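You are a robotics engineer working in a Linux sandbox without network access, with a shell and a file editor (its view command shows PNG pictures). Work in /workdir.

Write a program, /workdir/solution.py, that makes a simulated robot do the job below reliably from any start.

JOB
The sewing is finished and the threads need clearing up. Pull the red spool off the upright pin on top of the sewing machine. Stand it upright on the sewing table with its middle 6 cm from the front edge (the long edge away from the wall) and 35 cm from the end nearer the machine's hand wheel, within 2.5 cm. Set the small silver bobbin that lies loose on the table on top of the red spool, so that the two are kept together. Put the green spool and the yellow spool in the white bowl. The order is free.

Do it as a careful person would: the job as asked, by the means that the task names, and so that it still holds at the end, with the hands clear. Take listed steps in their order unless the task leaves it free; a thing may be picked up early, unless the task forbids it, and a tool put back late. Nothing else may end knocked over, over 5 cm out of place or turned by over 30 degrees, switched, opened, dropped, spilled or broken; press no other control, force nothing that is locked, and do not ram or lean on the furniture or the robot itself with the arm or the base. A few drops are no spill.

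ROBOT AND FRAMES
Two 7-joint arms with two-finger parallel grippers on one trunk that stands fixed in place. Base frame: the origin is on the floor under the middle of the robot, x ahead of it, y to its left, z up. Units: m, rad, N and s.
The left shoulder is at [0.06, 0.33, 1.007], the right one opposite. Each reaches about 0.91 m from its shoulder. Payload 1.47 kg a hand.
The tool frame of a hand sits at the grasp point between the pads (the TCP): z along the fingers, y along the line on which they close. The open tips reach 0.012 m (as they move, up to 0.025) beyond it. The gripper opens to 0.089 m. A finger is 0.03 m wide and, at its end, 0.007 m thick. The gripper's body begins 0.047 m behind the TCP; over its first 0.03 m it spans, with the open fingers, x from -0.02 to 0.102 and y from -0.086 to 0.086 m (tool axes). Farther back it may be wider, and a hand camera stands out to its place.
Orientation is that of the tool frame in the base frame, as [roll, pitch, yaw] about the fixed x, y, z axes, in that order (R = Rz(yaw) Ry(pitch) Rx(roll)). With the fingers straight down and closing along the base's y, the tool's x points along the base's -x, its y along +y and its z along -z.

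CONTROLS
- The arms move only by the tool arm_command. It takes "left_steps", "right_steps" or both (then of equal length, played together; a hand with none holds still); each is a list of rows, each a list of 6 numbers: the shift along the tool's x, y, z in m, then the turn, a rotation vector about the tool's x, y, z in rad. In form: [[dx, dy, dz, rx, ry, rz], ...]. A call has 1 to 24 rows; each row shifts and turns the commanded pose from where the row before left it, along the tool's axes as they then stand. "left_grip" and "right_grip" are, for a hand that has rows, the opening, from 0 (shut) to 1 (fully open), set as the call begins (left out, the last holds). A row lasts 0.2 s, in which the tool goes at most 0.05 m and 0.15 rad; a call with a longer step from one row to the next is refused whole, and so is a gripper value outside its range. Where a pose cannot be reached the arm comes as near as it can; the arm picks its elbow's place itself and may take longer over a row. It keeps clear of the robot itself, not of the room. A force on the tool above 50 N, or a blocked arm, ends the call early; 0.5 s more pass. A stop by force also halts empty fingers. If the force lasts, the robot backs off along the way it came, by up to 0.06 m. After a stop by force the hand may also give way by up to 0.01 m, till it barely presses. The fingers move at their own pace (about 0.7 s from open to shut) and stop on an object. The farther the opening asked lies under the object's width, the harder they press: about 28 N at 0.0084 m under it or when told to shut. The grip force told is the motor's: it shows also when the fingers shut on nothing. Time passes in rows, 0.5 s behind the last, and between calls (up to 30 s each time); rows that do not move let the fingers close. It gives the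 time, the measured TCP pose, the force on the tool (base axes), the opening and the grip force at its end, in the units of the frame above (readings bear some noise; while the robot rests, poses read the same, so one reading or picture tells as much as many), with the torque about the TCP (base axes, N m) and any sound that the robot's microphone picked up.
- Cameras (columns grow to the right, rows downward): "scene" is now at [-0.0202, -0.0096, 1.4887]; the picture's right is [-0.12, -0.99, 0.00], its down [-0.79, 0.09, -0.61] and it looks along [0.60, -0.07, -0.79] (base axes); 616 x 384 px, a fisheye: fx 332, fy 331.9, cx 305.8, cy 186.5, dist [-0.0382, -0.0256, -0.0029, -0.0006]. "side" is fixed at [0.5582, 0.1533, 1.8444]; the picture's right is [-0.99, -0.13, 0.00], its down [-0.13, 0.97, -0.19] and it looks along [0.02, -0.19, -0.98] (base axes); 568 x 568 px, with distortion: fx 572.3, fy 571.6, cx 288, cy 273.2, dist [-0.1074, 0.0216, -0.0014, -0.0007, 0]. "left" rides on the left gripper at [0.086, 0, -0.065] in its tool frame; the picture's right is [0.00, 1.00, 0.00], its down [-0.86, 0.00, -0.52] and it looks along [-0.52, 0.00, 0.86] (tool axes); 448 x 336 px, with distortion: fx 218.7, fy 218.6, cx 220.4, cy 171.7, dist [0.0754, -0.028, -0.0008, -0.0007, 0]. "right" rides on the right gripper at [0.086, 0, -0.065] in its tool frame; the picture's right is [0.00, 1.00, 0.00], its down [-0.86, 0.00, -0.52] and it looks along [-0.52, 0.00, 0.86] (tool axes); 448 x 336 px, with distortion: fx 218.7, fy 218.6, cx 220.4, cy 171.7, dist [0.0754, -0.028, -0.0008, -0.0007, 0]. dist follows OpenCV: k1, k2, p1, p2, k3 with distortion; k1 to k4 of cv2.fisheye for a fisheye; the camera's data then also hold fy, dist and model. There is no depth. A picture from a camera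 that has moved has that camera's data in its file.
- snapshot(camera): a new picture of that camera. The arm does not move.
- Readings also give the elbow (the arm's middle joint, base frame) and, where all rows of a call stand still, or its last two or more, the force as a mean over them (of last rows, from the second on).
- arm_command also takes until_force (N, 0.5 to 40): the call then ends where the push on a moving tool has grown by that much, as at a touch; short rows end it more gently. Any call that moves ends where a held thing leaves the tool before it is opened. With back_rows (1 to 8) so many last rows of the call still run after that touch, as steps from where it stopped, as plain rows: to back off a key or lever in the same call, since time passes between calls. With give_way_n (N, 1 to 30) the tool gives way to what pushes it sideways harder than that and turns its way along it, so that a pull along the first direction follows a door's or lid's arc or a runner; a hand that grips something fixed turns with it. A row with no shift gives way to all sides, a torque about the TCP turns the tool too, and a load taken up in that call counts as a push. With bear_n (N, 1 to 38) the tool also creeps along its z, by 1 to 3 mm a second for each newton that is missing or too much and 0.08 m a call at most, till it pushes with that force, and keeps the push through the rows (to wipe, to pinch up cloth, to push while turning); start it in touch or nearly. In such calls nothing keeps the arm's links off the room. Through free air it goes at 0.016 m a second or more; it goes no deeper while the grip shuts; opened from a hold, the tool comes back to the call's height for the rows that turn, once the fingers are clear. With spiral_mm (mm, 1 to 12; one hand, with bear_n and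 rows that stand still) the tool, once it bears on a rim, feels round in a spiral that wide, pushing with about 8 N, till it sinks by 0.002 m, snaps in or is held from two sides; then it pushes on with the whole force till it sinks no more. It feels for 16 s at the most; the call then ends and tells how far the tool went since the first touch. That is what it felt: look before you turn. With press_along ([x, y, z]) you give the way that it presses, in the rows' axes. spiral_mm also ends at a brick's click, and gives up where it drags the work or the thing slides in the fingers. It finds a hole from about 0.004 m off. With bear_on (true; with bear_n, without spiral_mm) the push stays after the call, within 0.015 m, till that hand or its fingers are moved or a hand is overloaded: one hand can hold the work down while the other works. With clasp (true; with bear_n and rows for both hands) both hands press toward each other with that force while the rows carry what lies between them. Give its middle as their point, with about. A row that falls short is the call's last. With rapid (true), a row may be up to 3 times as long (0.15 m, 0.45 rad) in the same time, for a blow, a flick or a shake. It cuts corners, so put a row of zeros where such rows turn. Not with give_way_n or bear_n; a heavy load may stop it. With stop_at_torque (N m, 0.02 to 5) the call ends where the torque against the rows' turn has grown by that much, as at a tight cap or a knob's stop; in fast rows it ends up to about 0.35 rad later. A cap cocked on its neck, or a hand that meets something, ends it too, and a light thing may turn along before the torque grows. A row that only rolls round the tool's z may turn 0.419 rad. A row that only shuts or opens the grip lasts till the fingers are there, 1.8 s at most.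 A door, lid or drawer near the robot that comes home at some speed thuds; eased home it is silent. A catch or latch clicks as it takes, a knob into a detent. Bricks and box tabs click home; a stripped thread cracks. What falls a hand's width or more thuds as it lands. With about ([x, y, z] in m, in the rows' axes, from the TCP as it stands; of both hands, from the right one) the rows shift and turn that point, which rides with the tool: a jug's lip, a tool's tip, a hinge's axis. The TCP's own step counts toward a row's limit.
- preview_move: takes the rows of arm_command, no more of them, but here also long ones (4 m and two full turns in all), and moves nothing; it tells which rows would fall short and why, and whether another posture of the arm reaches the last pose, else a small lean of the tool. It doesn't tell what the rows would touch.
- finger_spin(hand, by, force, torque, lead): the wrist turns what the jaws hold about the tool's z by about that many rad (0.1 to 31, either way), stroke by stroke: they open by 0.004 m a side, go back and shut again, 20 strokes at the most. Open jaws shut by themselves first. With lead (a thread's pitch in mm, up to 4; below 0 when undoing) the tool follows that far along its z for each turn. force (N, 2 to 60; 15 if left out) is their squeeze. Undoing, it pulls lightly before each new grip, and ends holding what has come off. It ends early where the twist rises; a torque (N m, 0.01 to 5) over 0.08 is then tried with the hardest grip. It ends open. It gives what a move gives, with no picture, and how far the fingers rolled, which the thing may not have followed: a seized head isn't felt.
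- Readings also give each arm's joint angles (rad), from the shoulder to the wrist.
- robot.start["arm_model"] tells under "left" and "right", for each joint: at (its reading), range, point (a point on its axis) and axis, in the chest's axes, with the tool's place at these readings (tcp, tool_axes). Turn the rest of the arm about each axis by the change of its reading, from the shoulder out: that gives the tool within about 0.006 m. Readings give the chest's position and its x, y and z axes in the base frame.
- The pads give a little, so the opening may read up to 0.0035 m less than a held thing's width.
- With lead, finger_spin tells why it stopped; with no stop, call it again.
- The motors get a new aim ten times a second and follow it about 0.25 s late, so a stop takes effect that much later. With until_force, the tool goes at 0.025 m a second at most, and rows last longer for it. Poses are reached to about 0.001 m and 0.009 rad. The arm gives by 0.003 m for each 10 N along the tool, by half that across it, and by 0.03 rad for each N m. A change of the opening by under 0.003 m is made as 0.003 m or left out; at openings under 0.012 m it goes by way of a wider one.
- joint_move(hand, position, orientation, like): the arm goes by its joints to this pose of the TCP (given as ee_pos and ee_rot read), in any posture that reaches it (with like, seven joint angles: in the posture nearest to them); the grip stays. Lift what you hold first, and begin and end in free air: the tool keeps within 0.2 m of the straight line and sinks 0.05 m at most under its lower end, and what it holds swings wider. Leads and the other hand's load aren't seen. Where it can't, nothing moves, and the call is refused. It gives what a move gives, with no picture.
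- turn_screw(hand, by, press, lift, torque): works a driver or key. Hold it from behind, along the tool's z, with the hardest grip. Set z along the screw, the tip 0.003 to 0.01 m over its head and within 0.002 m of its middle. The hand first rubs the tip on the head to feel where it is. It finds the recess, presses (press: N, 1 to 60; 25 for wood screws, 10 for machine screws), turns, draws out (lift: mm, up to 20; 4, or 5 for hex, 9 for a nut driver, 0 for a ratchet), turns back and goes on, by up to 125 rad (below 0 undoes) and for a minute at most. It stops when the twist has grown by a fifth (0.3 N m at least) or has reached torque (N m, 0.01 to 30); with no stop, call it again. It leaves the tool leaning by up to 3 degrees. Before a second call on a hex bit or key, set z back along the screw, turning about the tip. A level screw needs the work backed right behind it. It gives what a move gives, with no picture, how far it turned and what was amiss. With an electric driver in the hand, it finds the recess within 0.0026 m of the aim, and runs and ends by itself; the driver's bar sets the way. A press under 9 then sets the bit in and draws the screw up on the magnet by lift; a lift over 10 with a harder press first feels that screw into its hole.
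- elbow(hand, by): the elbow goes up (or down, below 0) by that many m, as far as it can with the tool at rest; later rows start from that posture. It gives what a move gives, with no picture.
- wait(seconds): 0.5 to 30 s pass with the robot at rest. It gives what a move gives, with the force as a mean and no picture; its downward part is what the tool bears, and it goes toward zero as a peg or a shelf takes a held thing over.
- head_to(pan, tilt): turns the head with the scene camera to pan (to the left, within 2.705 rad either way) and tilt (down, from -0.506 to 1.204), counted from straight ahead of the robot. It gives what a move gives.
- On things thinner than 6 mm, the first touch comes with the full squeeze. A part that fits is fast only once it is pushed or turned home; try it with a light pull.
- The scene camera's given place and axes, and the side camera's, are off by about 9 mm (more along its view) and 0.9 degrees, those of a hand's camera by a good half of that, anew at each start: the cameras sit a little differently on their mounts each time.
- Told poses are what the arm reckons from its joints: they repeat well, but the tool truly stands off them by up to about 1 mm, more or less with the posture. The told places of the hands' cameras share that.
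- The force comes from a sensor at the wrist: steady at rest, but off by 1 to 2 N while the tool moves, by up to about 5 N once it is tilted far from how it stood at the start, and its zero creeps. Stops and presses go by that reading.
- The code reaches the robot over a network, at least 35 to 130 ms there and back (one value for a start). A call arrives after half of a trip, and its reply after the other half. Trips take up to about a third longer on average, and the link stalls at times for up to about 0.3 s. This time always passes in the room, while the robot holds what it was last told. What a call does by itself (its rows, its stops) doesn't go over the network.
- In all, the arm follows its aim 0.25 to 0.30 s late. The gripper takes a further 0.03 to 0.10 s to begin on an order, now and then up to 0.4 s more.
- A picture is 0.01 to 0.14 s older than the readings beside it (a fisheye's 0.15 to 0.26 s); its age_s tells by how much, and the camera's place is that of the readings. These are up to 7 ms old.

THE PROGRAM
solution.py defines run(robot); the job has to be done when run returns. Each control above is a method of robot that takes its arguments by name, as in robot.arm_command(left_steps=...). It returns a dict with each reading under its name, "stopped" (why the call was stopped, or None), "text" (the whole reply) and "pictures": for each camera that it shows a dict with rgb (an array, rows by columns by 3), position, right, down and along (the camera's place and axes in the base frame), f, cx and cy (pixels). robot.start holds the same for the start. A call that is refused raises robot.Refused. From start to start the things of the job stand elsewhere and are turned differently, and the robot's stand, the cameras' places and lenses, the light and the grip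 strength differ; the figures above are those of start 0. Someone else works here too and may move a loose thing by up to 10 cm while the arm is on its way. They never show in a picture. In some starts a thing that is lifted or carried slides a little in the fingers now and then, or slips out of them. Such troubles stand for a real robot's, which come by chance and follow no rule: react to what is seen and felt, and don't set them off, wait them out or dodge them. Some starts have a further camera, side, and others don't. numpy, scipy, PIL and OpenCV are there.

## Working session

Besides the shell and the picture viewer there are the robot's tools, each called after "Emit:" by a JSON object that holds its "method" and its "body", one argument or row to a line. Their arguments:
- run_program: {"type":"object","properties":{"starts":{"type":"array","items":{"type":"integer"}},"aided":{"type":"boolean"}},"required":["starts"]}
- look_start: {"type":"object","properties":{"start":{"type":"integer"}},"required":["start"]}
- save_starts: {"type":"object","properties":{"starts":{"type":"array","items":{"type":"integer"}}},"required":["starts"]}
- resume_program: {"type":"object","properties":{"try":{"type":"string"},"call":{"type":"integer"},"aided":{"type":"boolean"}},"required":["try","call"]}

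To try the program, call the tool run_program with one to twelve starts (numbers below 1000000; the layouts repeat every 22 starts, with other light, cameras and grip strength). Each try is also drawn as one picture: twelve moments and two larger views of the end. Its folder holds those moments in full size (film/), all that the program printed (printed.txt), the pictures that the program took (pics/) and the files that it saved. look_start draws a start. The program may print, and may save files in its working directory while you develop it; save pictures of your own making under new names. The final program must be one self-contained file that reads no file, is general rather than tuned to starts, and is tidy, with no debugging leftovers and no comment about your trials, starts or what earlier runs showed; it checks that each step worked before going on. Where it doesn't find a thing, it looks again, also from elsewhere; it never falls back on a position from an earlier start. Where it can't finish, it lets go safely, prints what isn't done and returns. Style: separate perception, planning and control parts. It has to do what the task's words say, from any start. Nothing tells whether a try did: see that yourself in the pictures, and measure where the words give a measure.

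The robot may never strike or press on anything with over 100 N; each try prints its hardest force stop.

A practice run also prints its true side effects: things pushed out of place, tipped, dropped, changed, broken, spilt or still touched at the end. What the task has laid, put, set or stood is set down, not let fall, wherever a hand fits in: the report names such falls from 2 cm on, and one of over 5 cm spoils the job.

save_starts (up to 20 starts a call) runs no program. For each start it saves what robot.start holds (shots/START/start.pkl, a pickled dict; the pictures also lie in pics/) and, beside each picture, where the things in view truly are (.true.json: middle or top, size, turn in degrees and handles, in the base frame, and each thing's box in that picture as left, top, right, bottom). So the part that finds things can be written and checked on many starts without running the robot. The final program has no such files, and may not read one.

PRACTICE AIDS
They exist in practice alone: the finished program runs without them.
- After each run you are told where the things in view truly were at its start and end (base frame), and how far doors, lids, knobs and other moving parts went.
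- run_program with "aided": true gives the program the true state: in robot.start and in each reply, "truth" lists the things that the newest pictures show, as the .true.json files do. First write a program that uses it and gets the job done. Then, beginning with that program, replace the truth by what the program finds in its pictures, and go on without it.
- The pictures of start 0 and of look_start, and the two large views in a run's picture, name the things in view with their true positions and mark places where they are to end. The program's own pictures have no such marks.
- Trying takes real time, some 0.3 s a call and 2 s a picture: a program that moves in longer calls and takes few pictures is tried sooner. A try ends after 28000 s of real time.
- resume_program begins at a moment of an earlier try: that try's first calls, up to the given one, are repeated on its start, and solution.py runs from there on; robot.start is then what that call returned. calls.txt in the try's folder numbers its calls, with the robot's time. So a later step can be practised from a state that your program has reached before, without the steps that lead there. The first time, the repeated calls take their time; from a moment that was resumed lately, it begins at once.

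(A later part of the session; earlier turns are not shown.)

```bash
cd /workdir && wc -l src/*.py && cat build.sh && cat src/a_head.py src/b_model.py
```

```text
   34 src/a_head.py
  248 src/b_model.py
  635 src/c_percept.py
  300 src/d_plan.py
  172 src/e_ctrl.py
  411 src/f_job.py
 1800 total
#!/bin/sh
cd /workdir
cat src/a_head.py src/b_model.py src/c_percept.py src/d_plan.py src/e_ctrl.py src/f_job.py "$@" > solution.py
python3 -c "import ast;ast.parse(open('solution.py').read())" && wc -l solution.py
"""Clear up the threads at a sewing table.

The green and the yellow spool go into the bowl, the red spool goes from the machine's pin to
its spot on the table, and the bobbin goes on top of the red spool.

Parts: models (shapes of the furniture, the things and the hand), perception (camera
calibration against the table's edges, finding things), planning (grasps, placements, routes),
control (moves, touch, grip) and the job itself.

Perception and planning work in the table frame. Its origin lies on the table top under the
machine's spool pin, x points to the wall, y away from the hand wheel and z up. A hand's pose is
[x, y, z, azimuth, tilt]: the jaws close along a level line, and the fingers lean by the tilt
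from straight down toward the azimuth, with the camera on the far side.
"""
import heapq
import itertools
import math
from dataclasses import dataclass, field, replace

import cv2
import numpy as np
from scipy import ndimage
from scipy.optimize import least_squares
from scipy.sparse.csgraph import dijkstra
from scipy.spatial.transform import Rotation

UP = np.array([0.0, 0.0, 1.0])
HANDS = ("right", "left")


class Trouble(Exception):
    """A step did not work; the job looks again and goes on from what it sees."""


# ======================================================================================
# Models
# ======================================================================================

def heading(azimuth):
    return np.array([math.cos(azimuth), math.sin(azimuth), 0.0])


def wrap(angle):
    return (angle + math.pi) % math.tau - math.pi


def circle(centre, axis, radius, count=20):
    u = np.cross(axis, UP if abs(axis[2]) < 0.9 else heading(0.0))
    u /= np.linalg.norm(u)
    angles = np.linspace(0, math.tau, count, endpoint=False)[:, None]
    return centre + radius * (np.cos(angles) * u + np.sin(angles) * np.cross(axis, u))


class Box:
    def __init__(self, xs, ys, zs):
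        low, high = np.array([xs, ys, zs], float).T
        self.centre, self.half = (low + high) / 2, (high - low) / 2
        self.outline = np.array(list(itertools.product(xs, ys, zs)), float)

    def distance(self, points):
        gap = np.abs(points - self.centre) - self.half
        return np.linalg.norm(np.maximum(gap, 0), axis=-1) + np.minimum(gap.max(-1), 0)


class Cylinder:
    def __init__(self, start, end, radius):
        start, end = np.array(start, float), np.array(end, float)
        self.centre, self.half = (start + end) / 2, np.linalg.norm(end - start) / 2
        self.axis, self.radius = (end - self.centre) / self.half, radius
        self.outline = np.vstack([circle(point, self.axis, radius) for point in (start, end)])

    def distance(self, points):
        offset = points - self.centre
        along = offset @ self.axis
        across = np.sqrt(np.maximum((offset ** 2).sum(-1) - along ** 2, 0)) - self.radius
        along = np.abs(along) - self.half
        inside = np.minimum(np.maximum(along, across), 0)
        return np.hypot(np.maximum(along, 0), np.maximum(across, 0)) + inside


class Bowl:
    RADIUS, HEIGHT, FLOOR, WALL = 0.067, 0.068, 0.019, 0.004
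    PROFILE = np.array([(0.0, 0.015), (0.034, 0.015), (0.05, 0.026), (0.06, 0.043), (0.065, 0.065)])

    name, axis = "bowl", UP

    def __init__(self, xy):
        self.centre = np.array([xy[0], xy[1], 0.0])
        self.rim = circle(self.centre + self.HEIGHT * UP, UP, self.RADIUS, 40)
        self.outline = np.vstack([circle(self.centre + z * UP, UP, r, 40) for r, z in
                                  ((self.RADIUS, self.HEIGHT), (0.06, 0.04), (0.032, 0.0))])

    def distance(self, points):
        offset = points - self.centre
        r, z = np.hypot(offset[..., 0], offset[..., 1]), offset[..., 2]
        nearest = np.inf
        for (r0, z0), (dr, dz) in zip(self.PROFILE, np.diff(self.PROFILE, axis=0)):
            share = np.clip(((r - r0) * dr + (z - z0) * dz) / (dr ** 2 + dz ** 2), 0, 1)
            nearest = np.minimum(nearest, np.hypot(r - r0 - share * dr, z - z0 - share * dz))
        return nearest - self.WALL

    def solid(self, margin=0.0):
        grown = Bowl(self.centre)
        grown.outline = np.vstack([self.outline + margin * heading(a) for a in np.arange(4) * math.pi / 2])
        return grown

    def holds(self, point):
        return np.linalg.norm((point - self.centre)[:2]) < 0.055 and point[2] < self.HEIGHT


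@dataclass(frozen=True)
class Kind:
    radius: float
    half: float        # half its length
    cap: float         # how far a cap stands out at its top
    width: float       # between the jaws when held
    tip_height: float  # of the finger tips over its foot when it is gripped upright
    tilt: float        # of the fingers that suits it best
    slide: float       # how far it can slide down between the pads and still be held


SPOOL = Kind(radius=0.015, half=0.0235, cap=0.0045, width=0.0272, tip_height=0.019, tilt=0.6, slide=0.028)
BOBBIN = Kind(radius=0.0105, half=0.006, cap=0.0, width=0.0207, tip_height=0.002, tilt=0.75, slide=0.01)
SPOOLS = ("green", "yellow", "red")


@dataclass
class Thing:
    name: str
    centre: np.ndarray
    axis: np.ndarray = field(default_factory=UP.copy)  # from its foot to its top

    @property
    def kind(self):
        return SPOOL if self.name in SPOOLS else BOBBIN

    @property
    def upright(self):
        return self.axis[2] > 0.9

    @property
    def bottom(self):
        level = math.hypot(*self.axis[:2])
        return self.centre[2] - self.kind.half * abs(self.axis[2]) - self.kind.radius * level

    @property
    def width(self):
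        """Between the jaws, for a thing in the tool frame."""
        return 2 * self.kind.half if abs(self.axis[1]) > 0.9 else self.kind.width

    def at(self, along):
        return self.centre + along * self.axis

    def solid(self, margin=0.0):
        half = self.kind.half + margin
        return Cylinder(self.at(-half), self.at(half + self.kind.cap), self.kind.radius + margin)

    def in_tool(self, pose):
        axes = tool_axes(pose)
        return Thing(self.name, (self.centre - pose[:3]) @ axes, self.axis @ axes)

    def gripped(self, pose):
        """The thing in the tool frame, once the jaws have centred it and turned it square."""
        held = self.in_tool(pose)
        axis = held.axis * ((0, 1, 0) if abs(held.axis[1]) > 0.9 else (1, 0, 1))
        return Thing(self.name, held.centre * (1, 0, 1), axis / np.linalg.norm(axis))

    def from_tool(self, pose):
        axes = tool_axes(pose)
        return Thing(self.name, pose[:3] + axes @ self.centre, axes @ self.axis)


def displacement(thing, other):
    """How far apart two poses of a thing are."""
    turn = np.linalg.norm(thing.axis - other.axis if thing.name == "red" else np.cross(thing.axis, other.axis))
    return np.linalg.norm(thing.centre - other.centre) + SPOOL.radius * turn


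USUAL_TABLE_HEIGHT = 0.76
TABLE_X, TABLE_Y = (-0.24, 0.24), (-0.37, 0.59)
PLATE_X, PLATE_Y, PLATE_TOP = (-0.09, 0.09), (-0.13, 0.26), 0.004
PIN_SEAT = 0.208  # height of a spool's foot on the pin
RED_SPOT = np.array([TABLE_X[0] + 0.06, TABLE_Y[0] + 0.35, 0.0])

TABLE = Box(TABLE_X, TABLE_Y, (-0.3, 0.0))
PLATE = Box(np.add(PLATE_X, (-0.001, 0.001)), np.add(PLATE_Y, (-0.001, 0.001)), (-0.1, PLATE_TOP))
BOLTS = [Cylinder((x, y, 0.0), (x, y, 0.008), 0.009)
         for x in (-0.075, 0.075) for y in (-0.1125, 0.04)]
MACHINE = [
    Cylinder((0, -0.06, 0), (0, -0.06, 0.16), 0.033),          # pillar
    Box((-0.071, -0.02), (-0.079, -0.039), (0.084, 0.104)),    # bobbin winder
    Cylinder((0, -0.11, 0.175), (0, 0.18, 0.175), 0.028),      # arm
    Box((-0.045, 0.035), (0.165, 0.255), (0.0, 0.21)),         # head, needle and lever
    Cylinder((0, -0.137, 0.175), (0, -0.115, 0.175), 0.076),   # hand wheel
    Cylinder((0, -0.195, 0.11), (0, -0.13, 0.11), 0.011),      # crank
    Cylinder((0, 0, 0.19), (0, 0, 0.221), 0.021),              # seat of the pin
]
ROOM = [
    Box((0.24, 0.6), (-2, 2), (-1, 2)),                        # wall
    Box((0.07, 0.3), (-0.1, 0.33), (0.34, 0.7)),               # cabinet over the machine
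    Box((-0.16, 0.03), (-0.6, -0.46), (0.1, 0.16)),            # nose of the ironing board
    Box((-0.28, 0.2), (-1.5, -0.56), (-1, 0.16)),              # ironing board
    Box((-0.3, 0.3), (0.6, 1.5), (-1, 0.22)),                  # shelf beside the table
]


def within(point, xs, ys, margin=0.0):
    return (xs[0] - margin <= point[0] <= xs[1] + margin
            and ys[0] - margin <= point[1] <= ys[1] + margin)


def ground_height(point):
    return PLATE_TOP if within(point, PLATE_X, PLATE_Y) else 0.0


def stands_on_table(spool):
    return spool is not None and spool.upright and spool.bottom < 0.01


def tool_axes(poses):
    """The tool's axes, as columns, for one pose or an array of them."""
    poses = np.asarray(poses, float)
    ca, sa, ct, st = (f(poses[..., i]) for i in (3, 4) for f in (np.cos, np.sin))
    x = np.stack([ca * ct, sa * ct, st], -1)
    y = np.stack([sa, -ca, np.zeros_like(ca)], -1)
    z = np.stack([ca * st, sa * st, -ct], -1)
    return np.stack([x, y, z], -1)


def shifted(pose, shift):
    return pose + np.r_[shift, 0.0, 0.0]


FINGER_HALF_WIDTH = 0.015
CAMERA_IN_TOOL = np.array([0.086, 0.0, -0.065])
WRIST_BACK, WRIST_OFFSET = 0.247, 0.076


def finger_tip(opening):
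    """How far the tips reach beyond the TCP; the linkage pushes them out as they close."""
    return math.sqrt(0.055 ** 2 - (opening / 2 - 0.009) ** 2) - 0.0303


def finger_outlines(opening):
    """Corners of the fingers' tips and roots in the tool frame."""
    tip, half = finger_tip(opening), FINGER_HALF_WIDTH
    return [Box((-half, half), (side * opening / 2, side * (opening / 2 + thick)), zs).outline
            for side in (-1, 1)
            for thick, zs in ((0.007, (tip - 0.02, tip)), (0.012, (tip - 0.04, tip - 0.016)),
                              (0.036, (tip - 0.075, tip - 0.04)))]


def hand_spheres(opening):
    """Spheres (x, y, z, radius) in the tool frame that cover the hand and any wrist posture."""
    tip, gap = finger_tip(opening), opening / 2
    spheres = []
    for side in (-1, 1):
        for x in np.linspace(-FINGER_HALF_WIDTH, FINGER_HALF_WIDTH, 4):
            spheres += [(x, side * (gap + out), tip - back, 0.0) for out, back in
                        ((0, 0), (0.007, 0), (0, 0.01), (0.007, 0.01), (0, 0.02), (0.012, 0.018),
                         (0, 0.03), (0.012, 0.03))]
        for x in (-0.005, 0.005):
            spheres += [(x, side * (gap + 0.012), tip - 0.046, 0.012),
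                        (x, side * (gap + 0.026), tip - 0.061, 0.012),
                        (x, side * (gap / 2 + 0.031), tip / 2 - 0.076, 0.012)]
        spheres += [(0, side * 0.01, -0.064, 0.02), (0, side * 0.03, -0.064, 0.02),
                    (0, side * 0.023, -0.09, 0.03), (0, side * 0.014, -0.12, 0.038)]
    spheres += [(0, 0, -0.095, 0.033), (*CAMERA_IN_TOOL, 0.023),
                (0.065, 0, -0.09, 0.012), (0.048, 0, -0.108, 0.012)]
    spheres += [(0, 0, z, 0.042) for z in (-0.15, -0.18, -0.21)]
    for offset, back, radius in ((WRIST_OFFSET, WRIST_BACK, 0.047), (0.035, 0.22, 0.045)):
        spheres += [(*point, radius) for point in circle(-back * UP, UP, offset, 10)]
    return np.array(spheres)


def held_points(held):
    """Points on a held thing, as spheres of no radius in the tool frame."""
    rings = [circle(held.at(share * held.kind.half), held.axis, held.kind.radius, 10)
             for share in (-1, 0, 1)]
    return np.pad(np.vstack(rings), ((0, 0), (0, 1)))
```

```bash
cd /workdir && cat src/c_percept.py
```

```text
# ======================================================================================
# Perception
# ======================================================================================

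def ramp(value, low, high):
    return np.clip((value - low) / (high - low), 0, 1)


def hues(colour):
    """Log ratios red/green and green/blue, which do not depend on brightness."""
    logs = np.log(colour + 8.0)
    return logs[..., 0] - logs[..., 1], logs[..., 1] - logs[..., 2]


def warmth(colour):
    return sum(hues(colour))


def thread_share(colour, name):
    """How surely each pixel shows thread of that colour, from 0 to 1."""
    rg, gb = hues(colour)
    if name == "green":
        return ramp(-rg, 0.08, 0.28) * ramp(gb, -0.05, 0.1)
    if name == "yellow":
        return ramp(gb - rg, 0.22, 0.48) * ramp(rg, -0.05, 0.08) * ramp(gb, 0.4, 0.55)
    return ramp(rg - gb, 0.35, 0.7) * ramp(rg, 0.45, 0.6)


def white_share(colour, level):
    """How surely each pixel is white, given the picture's usual brightness."""
    return ramp(colour.min(-1) / level, 0.75, 1.25)


def climb(score, start, steps, halvings):
    """Pattern search for the best score."""
    point, steps = np.array(start, float), np.array(steps, float)
    best = score(point)
    for _ in range(halvings + 1):
        for _ in range(12):
            trials = point + np.vstack([np.diag(steps), -np.diag(steps)])
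            scores = [score(trial) for trial in trials]
            if max(scores) <= best:
                break
            best, point = max(scores), trials[int(np.argmax(scores))]
        steps /= 2
    return best, point


class Calibration:
    """The table's pose in the base frame and how each camera truly sits on its mount."""

    CAMERAS = ("scene",) + HANDS
    SPREAD = np.array([[0.008, 0.008, 0.012] + [0.016] * 3] + [[0.004, 0.004, 0.008] + [0.007] * 3] * 2)

    def __init__(self):
        self.table = np.array([0.0, 0.0, USUAL_TABLE_HEIGHT, 0.0])  # x, y, z, yaw
        self.mounts = np.zeros((3, 6))                              # shift and turn, camera axes
        self.sightings = []

    def frame(self):
        return self.table[:3], Rotation.from_euler("z", self.table[3]).as_matrix()

    def camera_pose(self, view):
        origin, axes = self.frame()
        mount = self.mounts[self.CAMERAS.index(view.camera)]
        position = view.told_position + view.told_axes @ mount[:3]
        turned = view.told_axes @ Rotation.from_rotvec(mount[3:]).as_matrix()
        return (position - origin) @ axes, axes.T @ turned

    def locate_table(self, view):
        """Search a wide view for the wooden top with the machine's dark plate on it."""
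        self.table, self.sightings = np.array([0.0, 0.0, USUAL_TABLE_HEIGHT, 0.0]), []
        patch = Patch(view, (0.8, 0.0, 0.0), 1.2, 0.005)
        wood = ndimage.uniform_filter(ramp(warmth(patch.colour), 0.25, 0.45) * patch.valid, 3)
        points, normals = edge_samples(view.position, 0.03, every=True)[:2]
        grid = np.array(list(itertools.product(np.arange(0.5, 1.1, 0.01), np.arange(-0.4, 0.5, 0.01))))
        best = -1.0
        for yaw in np.radians(np.arange(-24, 25, 3)):
            turn = Rotation.from_euler("z", yaw).as_matrix()[:2, :2]
            inside, outside = (
                patch.look_up(wood, grid[:, None] + (points + side * normals)[:, :2] @ turn.T)
                for side in (0.018, -0.018))
            scores = (inside - outside).mean(1)
            if scores.max() > best:
                best, found = scores.max(), (*grid[scores.argmax()], USUAL_TABLE_HEIGHT, yaw)
        self.table = np.array(found)
        return best > 0.3

    def add(self, view, solids):
        """Refine the calibration with the edges of the table and the plate in this view."""
        self.sightings.append(Sighting(view, solids))
        same = [sighting for sighting in self.sightings if sighting.view.camera == view.camera]
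        fresh = len(same) <= 3
        for span in (0.024, 0.012, 0.006) if fresh else (0.006,):
            for sighting in same if fresh else same[-1:]:
                sighting.find_edges(span)
            self.solve(span)

    def misfit(self, values):
        """Errors of the edges and the parameters' offsets from their priors, in units of spread."""
        self.table, self.mounts = values[:4], values[4:].reshape(3, 6)
        edges = np.concatenate([sighting.errors() for sighting in self.sightings])
        return edges, np.r_[(self.table[2] - USUAL_TABLE_HEIGHT) / 0.004, (self.mounts / self.SPREAD).ravel()]

    def solve(self, span):
        """Gauss-Newton steps that weigh outlying edges down ever more."""
        values = np.r_[self.table, self.mounts.ravel()]
        for scale in np.geomspace(span / 0.002, 1.0, 5):
            edges, priors = self.misfit(values)
            errors = np.r_[edges, priors]
            slopes = np.array([np.concatenate(self.misfit(values + 1e-5 * unit)) - errors
                               for unit in np.eye(len(values))]) / 1e-5
            weighted = slopes * np.r_[0.5 / (1 + (edges / scale) ** 2), np.ones(len(priors))]
            values = values - np.linalg.solve(weighted @ slopes.T + 400 * np.eye(len(values)), weighted @ errors)
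        self.misfit(values)


class View:
    """One picture, with its camera placed in the table frame by the current calibration."""

    def __init__(self, camera, picture, calibration, hand_solids=()):
        self.camera, self.calibration, self.hand_solids = camera, calibration, hand_solids
        self.image = cv2.GaussianBlur(np.asarray(picture["rgb"], np.float32), (0, 0), 0.6)
        self.level = float(np.median(self.image.max(-1)))
        self.told_position = np.array(picture["position"], float)
        told = np.column_stack([picture[key] for key in ("right", "down", "along")])
        self.told_axes = Rotation.from_matrix(told).as_matrix()
        self.focal = np.array([picture["f"], picture.get("fy", picture["f"])], float)
        self.middle = np.array([picture["cx"], picture["cy"]], float)
        self.lens = np.array(picture.get("dist", np.zeros(5)), float)
        self.fisheye = picture.get("model") == "fisheye"

    @property
    def position(self):
        return self.calibration.camera_pose(self)[0]

    def in_camera(self, points):
        position, axes = self.calibration.camera_pose(self)
        return (points - position) @ axes

    def project(self, points):
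        """Pixels of the points, and whether each lies in the picture."""
        local = self.in_camera(points)
        flat = local[..., :2] / np.maximum(local[..., 2:], 1e-4)
        r = np.maximum(np.linalg.norm(flat, axis=-1, keepdims=True), 1e-9)
        if self.fisheye:
            angle = np.arctan(r)
            bent = flat / r * angle * np.polyval([*self.lens[::-1], 1], angle ** 2)
        else:
            k1, k2, p1, p2, k3 = self.lens
            bent = flat * (np.polyval([k3, k2, k1, 1], r ** 2) + 2 * flat @ [[p2], [p1]])
            bent += r ** 2 * [p2, p1]
        pixels = bent * self.focal + self.middle
        size = np.array(self.image.shape[1::-1])
        return pixels, (r[..., 0] < 1.6) & ((pixels > 1) & (pixels < size - 2)).all(-1)

    def colours(self, points):
        """Colours at a two-dimensional array of points, and whether each lies in the picture."""
        pixels, inside = self.project(points)
        pixels = np.where(inside[..., None], pixels, 0).astype(np.float32)
        return cv2.remap(self.image, pixels, None, cv2.INTER_LINEAR), inside

    def slant(self, point):
        """Angle between the vertical and the line of sight to a point."""
        offset = self.position - point
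        return math.atan2(math.hypot(*offset[:2]), offset[2])

    def blur(self, point):
        """How far off a place may be that is measured in this view."""
        pixel = np.linalg.norm(self.position - point) / self.focal[0]
        return (0.001 + pixel) / max(math.cos(self.slant(point)), 0.2) ** 2

    def sees(self, solid, others):
        """The share of a solid that lies in the picture and is not hidden by the others."""
        if self.position[2] < solid.outline[:, 2].max() + 0.02:
            return 0.0
        patch = Patch(self, solid.centre, 0.09, 0.0015, others)
        outline = patch.fill(patch.blank(), solid.outline) > 0
        return (outline & patch.valid).sum() / max(outline.sum(), 1)

    def finger_outlines(self):
        origin, axes = self.calibration.frame()
        return [(outline - origin) @ axes for outline in self.hand_solids]


class Patch:
    """A view redrawn on a square of a level plane, as if seen from straight above."""

    def __init__(self, view, centre, half, step, solids=()):
        self.view, self.height, self.step = view, centre[2], step
        self.eye = view.position
        self.corner = np.array(centre[:2]) - half
        ticks = np.arange(0, 2 * half, step)
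        self.xy = self.corner + np.stack(np.meshgrid(ticks, ticks), -1)
        self.colour, self.valid = view.colours(
            np.dstack([self.xy, np.full(self.xy.shape[:2], self.height)]))
        hidden = self.blank()
        for outline in [solid.outline for solid in solids] + view.finger_outlines():
            low, high = outline[:, 2].min(), outline[:, 2].max()
            if high > self.height + 0.003 and low < self.eye[2]:
                self.fill(hidden, np.c_[outline[:, :2], np.maximum(outline[:, 2], self.height)])
        self.valid &= cv2.dilate(hidden, None, iterations=math.ceil(0.002 / step)) == 0

    def blank(self):
        return np.zeros(self.valid.shape, np.uint8)

    def cells(self, points):
        """Grid coordinates at which the points are seen."""
        drop = np.maximum(self.eye[2] - points[..., 2:], 0.004)
        seen = self.eye + (points - self.eye) * (self.eye[2] - self.height) / drop
        return (seen[..., :2] - self.corner) / self.step

    def fill(self, canvas, points, value=1):
        corners = np.round(np.clip(self.cells(points), -3e4, 3e4) * 8).astype(np.int32)
        return cv2.fillConvexPoly(canvas, cv2.convexHull(corners), value, shift=3)

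    def look_up(self, layer, xy):
        cells = np.clip(np.round((xy - self.corner) / self.step).astype(int), 0, len(layer) - 1)
        return layer[cells[..., 1], cells[..., 0]]

    def covers(self, xs, ys, margin=0.0):
        x, y = self.xy[..., 0], self.xy[..., 1]
        return (x > xs[0] - margin) & (x < xs[1] + margin) & (y > ys[0] - margin) & (y < ys[1] + margin)

    def surroundings(self, outline, gap):
        """The visible part of a band that runs around an outline at some gap."""
        distance = ndimage.distance_transform_edt(outline == 0) * self.step
        return self.valid & (distance > gap) & (distance < gap + 0.007)

    def raised(self, xy, height):
        """The point at that height which is seen at xy in the patch."""
        share = (self.eye[2] - height) / (self.eye[2] - self.height)
        return np.r_[self.eye[:2] + (xy - self.eye[:2]) * share, height]


def edge_samples(eye, spacing, every=False):
    """Points on the outlines of the table and the plate, with level normals toward the wood."""
    points, normals = [], []
    for bounds, wood_inside in (((TABLE_X, TABLE_Y), True), ((PLATE_X, PLATE_Y), False)):
        for across, end in itertools.product((0, 1), (0, 1)):
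            inward = np.eye(3)[across] * (1 - 2 * end)
            line = bounds[across][end]
            eye_inside = (eye[across] - line) * inward[across] > 0
            if wood_inside and not (eye_inside or every):
                continue
            height = -0.004 if wood_inside else PLATE_TOP if eye_inside else 0.0015
            low, high = bounds[1 - across]
            for along in np.arange(low + 0.015, high - 0.012, spacing * (2 if wood_inside else 1)):
                points.append((line, along, height) if across == 0 else (along, line, height))
                normals.append(inward if wood_inside else -inward)
    return np.array(points), np.array(normals)


class Sighting:
    """Lines of sight of one view to where the wood ends, each paired with a modelled edge."""

    def __init__(self, view, solids):
        self.view, self.solids = view, solids
        self.rays = self.points = self.normals = np.zeros((0, 3))

    def find_edges(self, span):
        view = self.view
        points, normals = edge_samples(view.position, 0.02)
        pixel = np.linalg.norm(points - view.position, axis=1) / view.focal[0]
        offsets = np.linspace(-1, 1, 61) * (span + 3 * pixel[:, None])
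        lines = points[:, None] + offsets[..., None] * normals[:, None]
        strips = [view.colours(lines + shift * np.cross(normals, UP)[:, None])
                  for shift in np.linspace(-0.006, 0.006, 7)]
        colour = np.mean([strip[0] for strip in strips], 0)
        plan = Patch(view, (0.0, 0.11, 0.0), 0.52, 0.004, self.solids)
        usable = (strips[3][1] & plan.look_up(plan.valid, lines[..., :2])).all(1)
        other, wood = colour[:, :8].mean(1), colour[:, -8:].mean(1)
        usable &= (warmth(wood) > 0.1) & (warmth(wood) - warmth(other) > 0.12)
        ratio = np.maximum(other[:, 0] / (other[:, 2] + 1), 1.0)
        profile = colour[..., 0] - ratio[:, None] * colour[..., 2]
        found = []
        for index in np.flatnonzero(usable):
            blur = pixel[index] / (offsets[index, 1] - offsets[index, 0])
            slope = ndimage.gaussian_filter1d(profile[index], blur, order=1, mode="nearest")
            weights = np.maximum(slope - 0.5 * slope.max(), 0)
            weights *= np.abs(np.arange(len(slope)) - slope.argmax()) < 3 * blur
            found.append((weights + 1e-9) @ lines[index] / (weights + 1e-9).sum())
        rays = view.in_camera(np.reshape(found, (-1, 3)))
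        self.rays = rays / np.linalg.norm(rays, axis=1, keepdims=True)
        self.points, self.normals = points[usable], normals[usable]

    def errors(self):
        position, axes = self.view.calibration.camera_pose(self.view)
        rays = self.rays @ axes.T
        lengths = (self.points[:, 2] - position[2]) / rays[:, 2]
        errors = ((position + lengths[:, None] * rays - self.points) * self.normals).sum(1)
        return errors / np.hypot(0.0006, 0.6 * lengths / self.view.focal[0])


def blobs(patch, mask):
    """Middle and area of each connected part of a mask, the largest first."""
    count, _, stats, middles = cv2.connectedComponentsWithStats(mask.astype(np.uint8))
    order = sorted(range(1, count), key=lambda index: -stats[index, cv2.CC_STAT_AREA])
    return [(patch.corner + middles[index] * patch.step,
             stats[index, cv2.CC_STAT_AREA] * patch.step ** 2) for index in order]


class SpoolFit:
    """Scores poses of a spool by how well its outline explains a patch."""

    # Flange, thread and cap, each as rings of (distance from the spool's middle, radius).
    PARTS = (((-0.0235, 0.0145), (-0.0215, 0.0145)),
             ((-0.0215, 0.0112), (-0.0145, 0.0133), (0.0195, 0.0133), (0.025, 0.0098)),
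< truncated lines 309-333 >
...elf.labels(spool)[self.thread > 0] > 0).sum() / max((self.thread > 0).sum(), 1)

    def quality(self, spool):
        """How well the thread fills its outline and nothing around it, and the share that is visible."""
        labels = self.labels(spool)
        inside, around = self.patch.valid & (labels == 2), self.patch.surroundings(labels, 0.004)
        if not inside.any():
            return 0.0, 0.0
        stray = (self.thread[around] > 0).sum() / max(around.sum(), 1)
        return (self.thread[inside] > 0).mean() - stray, inside.sum() / (labels == 2).sum()


def fit_spool(view, name, point, support, solids, bowl=None, known=None):
    """Fit a standing or lying spool around a point; gives it and the share of it that is seen."""
    patch = Patch(view, point, 0.055, 0.0006 if view.camera in HANDS else 0.0012, solids)
    if bowl is not None:
        patch.valid &= patch.fill(patch.blank(), bowl.rim) > 0
    fit = SpoolFit(patch, name, on_white=bowl is not None)

    def standing(values):
        return Thing(name, np.r_[values, support + SPOOL.half])

    def lying(values):
        return Thing(name, np.r_[values[:2], support + 0.0143], heading(values[2]))

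    score, values = climb(lambda v: fit.score(standing(v)),
                          patch.raised(point[:2], support + SPOOL.half)[:2], (0.004, 0.004), 4)
    spool = standing(values)
    # Seen aslant, a spool that lies along the line of sight looks like a standing one.
    doubt = 0.3 if view.slant(point) > 0.5 else 0.06
    if known is not None and not known.upright and np.linalg.norm((known.centre - spool.centre)[:2]) < 0.02:
        doubt = -doubt
    elif support == PIN_SEAT or (view.camera not in HANDS and fit.explained(spool) > 0.9):
        doubt = math.inf
    if doubt < math.inf:
        xy = patch.raised(point[:2], support + 0.0143)[:2]
        angle = max(np.arange(0, math.tau, math.tau / 16), key=lambda a: fit.score(lying([*xy, a])))
        other, values = max((climb(lambda v: fit.score(lying(v)), [*xy, a], (0.003, 0.003, 0.2), 3)
                             for a in (angle, angle + math.pi)), key=lambda result: result[0])
        if other - score > doubt * abs(score):
            spool = lying(values)
    match, visible = fit.quality(spool)
    return (spool, visible) if match > 0.5 else (None, 0.0)


def spool_on_pin(view, name):
    seat = (PIN_SEAT + SPOOL.half) * UP
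    if view.position[2] > seat[2] + 0.05:
        patch = Patch(view, seat, 0.035, 0.001)
        for xy, area in blobs(patch, patch.valid & (thread_share(patch.colour, name) > 0.5))[:1]:
            spool, visible = fit_spool(view, name, np.r_[xy, seat[2]], PIN_SEAT, ())
            if spool is not None and area > 2e-4 and np.linalg.norm(spool.centre[:2]) < 0.012:
                return spool, visible
    return None, 0.0


def find_spool(plan, name, known, bowl, solids, others):
    """A spool in the bowl or on the table, and the share of it that is seen."""
    view = plan.view
    mask = plan.valid & plan.covers(TABLE_X, TABLE_Y, 0.03) & (thread_share(plan.colour, name) > 0.5)
    for xy, area in blobs(plan, ndimage.binary_opening(mask, np.ones((2, 2))))[:3]:
        if not 1.2e-4 < area < 4e-3:
            continue
        point = plan.raised(xy, Bowl.FLOOR + SPOOL.half)
        if bowl is not None and bowl.holds(point):
            spool, visible = fit_spool(view, name, point, Bowl.FLOOR, solids + others, bowl, known)
            return (spool, visible) if spool is not None else (Thing(name, point), 0.5)
        hiding = solids + ([] if bowl is None else [bowl])
        spool, visible = fit_spool(view, name, np.r_[xy, plan.height], ground_height(xy), hiding, None, known)
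        if spool is not None and within(spool.centre, TABLE_X, TABLE_Y, 0.01):
            return spool, visible
    return None, 0.0


def outline_contrast(patch, points, gap):
    """Mean colour step across a closed outline, and the share of the outline that is seen."""
    cells = patch.cells(points)
    normals = np.roll(cells, 1, 0) - np.roll(cells, -1, 0)
    normals = normals[:, ::-1] * (1, -1) / (np.linalg.norm(normals, axis=1, keepdims=True) + 1e-9)
    sides = (cells + np.array([-1, 1])[:, None, None] * normals * gap / patch.step).astype(np.float32)
    colour = cv2.remap(patch.colour, sides, None, cv2.INTER_LINEAR)
    seen = cv2.remap(patch.valid.astype(np.uint8), sides, None, cv2.INTER_NEAREST).all(0)
    steps = np.linalg.norm(np.log((colour[0] + 8) / (colour[1] + 8)), axis=1)
    steps += 2 * np.abs(warmth(colour[0]) - warmth(colour[1]))
    return np.where(seen, np.tanh(steps), 0.2).mean(), seen.mean()


def find_bowl(view, solids):
    """The bowl, as a large white disc on the table, and the share of its rim that is seen."""
    patch = Patch(view, (0.0, 0.11, Bowl.HEIGHT), 0.52, 0.004, solids)
    pale = ramp(warmth(patch.colour), 0.45, 0.3) * ramp(patch.colour.min(-1) / view.level, 0.5, 0.8)
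    white = (pale * (0.5 + white_share(patch.colour, view.level)) - 0.4) * patch.valid
    radius = np.hypot(*np.mgrid[-24:25, -24:25]) * patch.step
    inner, ring = radius < Bowl.RADIUS, (radius > Bowl.RADIUS) & (radius < Bowl.RADIUS + 0.02)
    response = cv2.filter2D(white.astype(np.float32), -1, inner / inner.sum() - ring / ring.sum())
    response[~patch.covers(TABLE_X, TABLE_Y, -0.02)] = 0
    if response.max() < 0.3:
        return None, 0.0
    xy = patch.xy.reshape(-1, 2)[response.argmax()]
    patch = Patch(view, (*xy, Bowl.HEIGHT), 0.11, 0.001, solids)
    gap = max(0.002, 1.2 * np.linalg.norm(patch.eye - Bowl(xy).centre) / view.focal[0])
    starts = xy + np.array(list(itertools.product(np.arange(-0.018, 0.019, 0.003), repeat=2)))

    def contrast(values):
        return outline_contrast(patch, Bowl(values).rim, gap)

    start = max(starts, key=lambda values: contrast(values)[0])
    score, xy = climb(lambda values: contrast(values)[0], start, (0.002, 0.002), 2)
    return (Bowl(xy), contrast(xy)[1]) if score > 0.45 else (None, 0.0)


def bare_wood(patch):
    """The part of a patch in which only the table's top is to be seen."""
    top, plate = (patch.fill(patch.blank(), box.outline[1::2]) for box in (TABLE, PLATE))
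    margin = math.ceil(0.002 / patch.step)
    return patch.valid & (cv2.erode(top & ~plate, None, iterations=margin) > 0)


class BobbinFit:
    """Scores poses of a bobbin by how well its outline covers what is greyer than the wood."""

    # Two flanges and the core, each as (from, to, radius) along the axis.
    PARTS = ((-0.006, -0.0048, BOBBIN.radius), (-0.005, 0.005, 0.005), (0.0048, 0.006, BOBBIN.radius))

    def __init__(self, patch, xy):
        self.patch, self.wood = patch, bare_wood(patch)
        warm = warmth(patch.colour)
        near = self.wood & (np.linalg.norm(patch.xy - xy, axis=-1) < 0.012)
        usual = np.median(warm[self.wood]) if near.any() else 0.0
        self.contrast = usual - np.percentile(warm[near], 20) if near.any() else 0.0
        self.grey = (2 * ramp((usual - warm) / max(self.contrast, 0.1), 0.3, 0.7) - 1) * self.wood

    def outline(self, bobbin):
        ring, canvas = circle(0.0, bobbin.axis, 1.0), self.patch.blank()
        for *ends, radius in self.PARTS:
            self.patch.fill(canvas, np.vstack([bobbin.at(end) + radius * ring for end in ends]))
        return canvas > 0

    def score(self, bobbin):
        return self.grey[self.outline(bobbin)].sum()

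    def quality(self, bobbin):
        """How grey it is within the outline and wooden around it, and the share that is visible."""
        outline = self.outline(bobbin)
        inside, around = self.wood & outline, self.wood & self.patch.surroundings(outline, 0.002)
        if inside.sum() <= 0.35 * outline.sum() or not around.any():
            return 0.0, 0.0
        match = (self.grey[inside] > 0).mean() - 2 * (self.grey[around] > 0).mean()
        return match * min(self.contrast / 0.15, 1.0), self.patch.valid[outline].mean()


def fit_bobbin(view, point, solids):
    """Fit a bobbin, flat or on its rim, around a point; gives it, its match and its visible share."""
    patch = Patch(view, point, 0.036, 0.0005, solids)
    fit = BobbinFit(patch, point[:2])

    def flat(values):
        return Thing("bobbin", np.r_[values, BOBBIN.half])

    def on_rim(values):
        return Thing("bobbin", np.r_[values[:2], BOBBIN.radius], heading(values[2]))

    score, values = climb(lambda v: fit.score(flat(v)), patch.raised(point[:2], BOBBIN.half)[:2],
                          (0.002, 0.002), 3)
    bobbin, xy = flat(values), patch.raised(point[:2], BOBBIN.radius)[:2]
    if fit.quality(bobbin)[0] < 0.85:
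        other, values = max((climb(lambda v: fit.score(on_rim(v)), [*xy, angle], (0.002, 0.002, 0.3), 3)
                             for angle in np.arange(0, math.pi, math.pi / 4)), key=lambda result: result[0])
        if other - score > 0.12 * abs(score):
            bobbin = on_rim(values)
    return (bobbin, *fit.quality(bobbin))


def find_bobbin(view, solids):
    """The bobbin, as a small grey spot on the wood, and the share of it that is seen."""
    patch = Patch(view, (-0.05, -0.03, 1.5 * BOBBIN.half), 0.36, 0.0012, solids)
    wood = bare_wood(patch) & (np.linalg.norm(patch.xy - patch.eye[:2], axis=-1) < 0.4)
    radius = np.hypot(*np.mgrid[-20:21, -20:21]) * patch.step
    warm = (warmth(patch.colour) * wood).astype(np.float32)
    means = []
    for kernel in (radius < 0.009, (radius > 0.015) & (radius < 0.024)):
        kernel = kernel / kernel.sum()
        share = cv2.filter2D(wood.astype(np.float32), -1, kernel)
        means.append(np.where(share > 0.3, cv2.filter2D(warm, -1, kernel) / (share + 1e-6), np.nan))
    response = np.nan_to_num(means[1] - means[0]) * wood
    peaks = np.flatnonzero((response == ndimage.maximum_filter(response, 21)) & (response > 0.08))
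    fits = [fit_bobbin(view, np.r_[patch.xy.reshape(-1, 2)[peak], patch.height], solids)
            for peak in sorted(peaks, key=lambda index: -response.flat[index])[:6]]
    fits = [fit for fit in fits if fit[1] > 0.55 and fit[2] > 0.8]
    return max(fits, key=lambda fit: fit[1] * fit[2])[::2] if fits else (None, 0.0)


def bobbin_on_spool(view, spool):
    """The bobbin, if a grey disc that is wider than the spool's cap lies on a standing spool."""
    top = spool.at(SPOOL.half + 2 * BOBBIN.half)
    patch = Patch(view, top, 0.036, 0.0005)
    warm = warmth(patch.colour)
    radius = np.linalg.norm(patch.xy - top[:2], axis=-1)
    grey = patch.valid & (warm < np.percentile(warm[radius < 0.014], 15) + 0.15)

    def disc(xy):
        return circle(np.r_[xy, top[2]], UP, BOBBIN.radius, 32)

    def greyness(xy):
        return grey[patch.fill(patch.blank(), disc(xy)) > 0].mean()

    def score(xy):
        return greyness(xy) + outline_contrast(patch, disc(xy), 0.0012)[0]

    ticks = np.arange(-0.008, 0.009, 0.004)
    start = max((top[:2] + shift for shift in itertools.product(ticks, ticks)), key=score)
    best, xy = climb(score, start, (0.002, 0.002), 2)
    if greyness(xy) > 0.68 and best - greyness(xy) > 0.5:
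        return Thing("bobbin", np.r_[xy, top[2] - BOBBIN.half])
    return None


def held_bobbin(view, bobbin, azimuth):
    """The bobbin in the hand, which may have slid along the pads from where it was gripped."""
    top = bobbin.at(BOBBIN.half)
    patch = Patch(view, top, 0.03, 0.0004)

    def score(slide):
        rim = circle(top + slide * heading(azimuth), UP, BOBBIN.radius, 48)
        return outline_contrast(patch, rim, 0.0008)[0] - 4 * abs(slide)

    slide = max(np.arange(-0.012, 0.0121, 0.0004), key=score)
    return replace(bobbin, centre=bobbin.centre + slide * heading(azimuth)) if score(slide) > 0.33 else bobbin


class Scene:
    """What is known of the bowl, the spools and the bobbin."""

    def __init__(self):
        self.things, self.errors = {}, {}

    @property
    def bowl(self):
        return self.things.get("bowl")

    def solids(self, *but, margin=0.0):
        return [thing.solid(margin) for name, thing in self.things.items() if name not in but]

    def expect(self, thing):
        """Take it that a thing is there until a picture shows it."""
        self.things[thing.name], self.errors[thing.name] = thing, 0.004

    def forget(self, name):
        self.things.pop(name, None)

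    def note(self, view, thing, visible):
        """Keep a sighting if it is sharp enough or shows that the thing has moved."""
        if thing is None or visible < 0.4 or (view.camera in HANDS and view.blur(thing.centre) > 0.008):
            return False
        error = view.blur(thing.centre) / visible ** 2
        known = self.things.get(thing.name)
        if (known is None or error < max(self.errors[thing.name], 0.004)
                or np.linalg.norm(thing.centre - known.centre) > 2.5 * error):
            self.things[thing.name], self.errors[thing.name] = thing, error
        return True

    def update(self, view, held=None):
        """Take in a view; gives the names of the things that it shows."""
        hiding = MACHINE + ([] if held is None else [held.solid(0.006)])
        seen = {"bowl"} if self.note(view, *find_bowl(view, hiding)) else set()
        plan = Patch(view, (0.0, 0.11, 0.03), 0.52, 0.002, hiding)
        for name in SPOOLS:
            if held is None or name != held.name:
                found = spool_on_pin(view, name) if name == "red" else (None, 0.0)
                if found[0] is None:
                    found = find_spool(plan, name, self.things.get(name), self.bowl, hiding, self.solids(name, "bowl"))
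                if self.note(view, *found):
                    seen.add(name)
        if view.camera in HANDS and (held is None or held.name != "bobbin"):
            if self.note(view, *self.seek_bobbin(view, hiding)):
                seen.add("bobbin")
        return seen

    def seek_bobbin(self, view, hiding):
        """Look where the bobbin was and, if it has gone, all over the table and on the red spool."""
        red, known = self.things.get("red"), self.things.get("bobbin")
        stacked = None
        top_in_view = (stands_on_table(red) and view.slant(red.centre) < 0.65
                       and view.sees(red.solid(), hiding + self.solids("red", "bobbin")) > 0.9)
        hiding = hiding + self.solids("bobbin", margin=0.002)
        if known is not None and known.bottom < SPOOL.half:
            if view.blur(known.centre) > 0.006:
                return None, 0.0
            bobbin, match, visible = fit_bobbin(view, known.centre, hiding)
            if match > 0.5:
                return bobbin, visible
            if view.sees(known.solid(), hiding) < 0.9:
                return None, 0.0
        elif known is not None and stands_on_table(red) and not top_in_view:
            return None, 0.0
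        elif top_in_view:
            stacked = bobbin_on_spool(view, red)
        if stacked is not None:
            return stacked, 1.0
        self.forget("bobbin")
        return find_bobbin(view, hiding)
```

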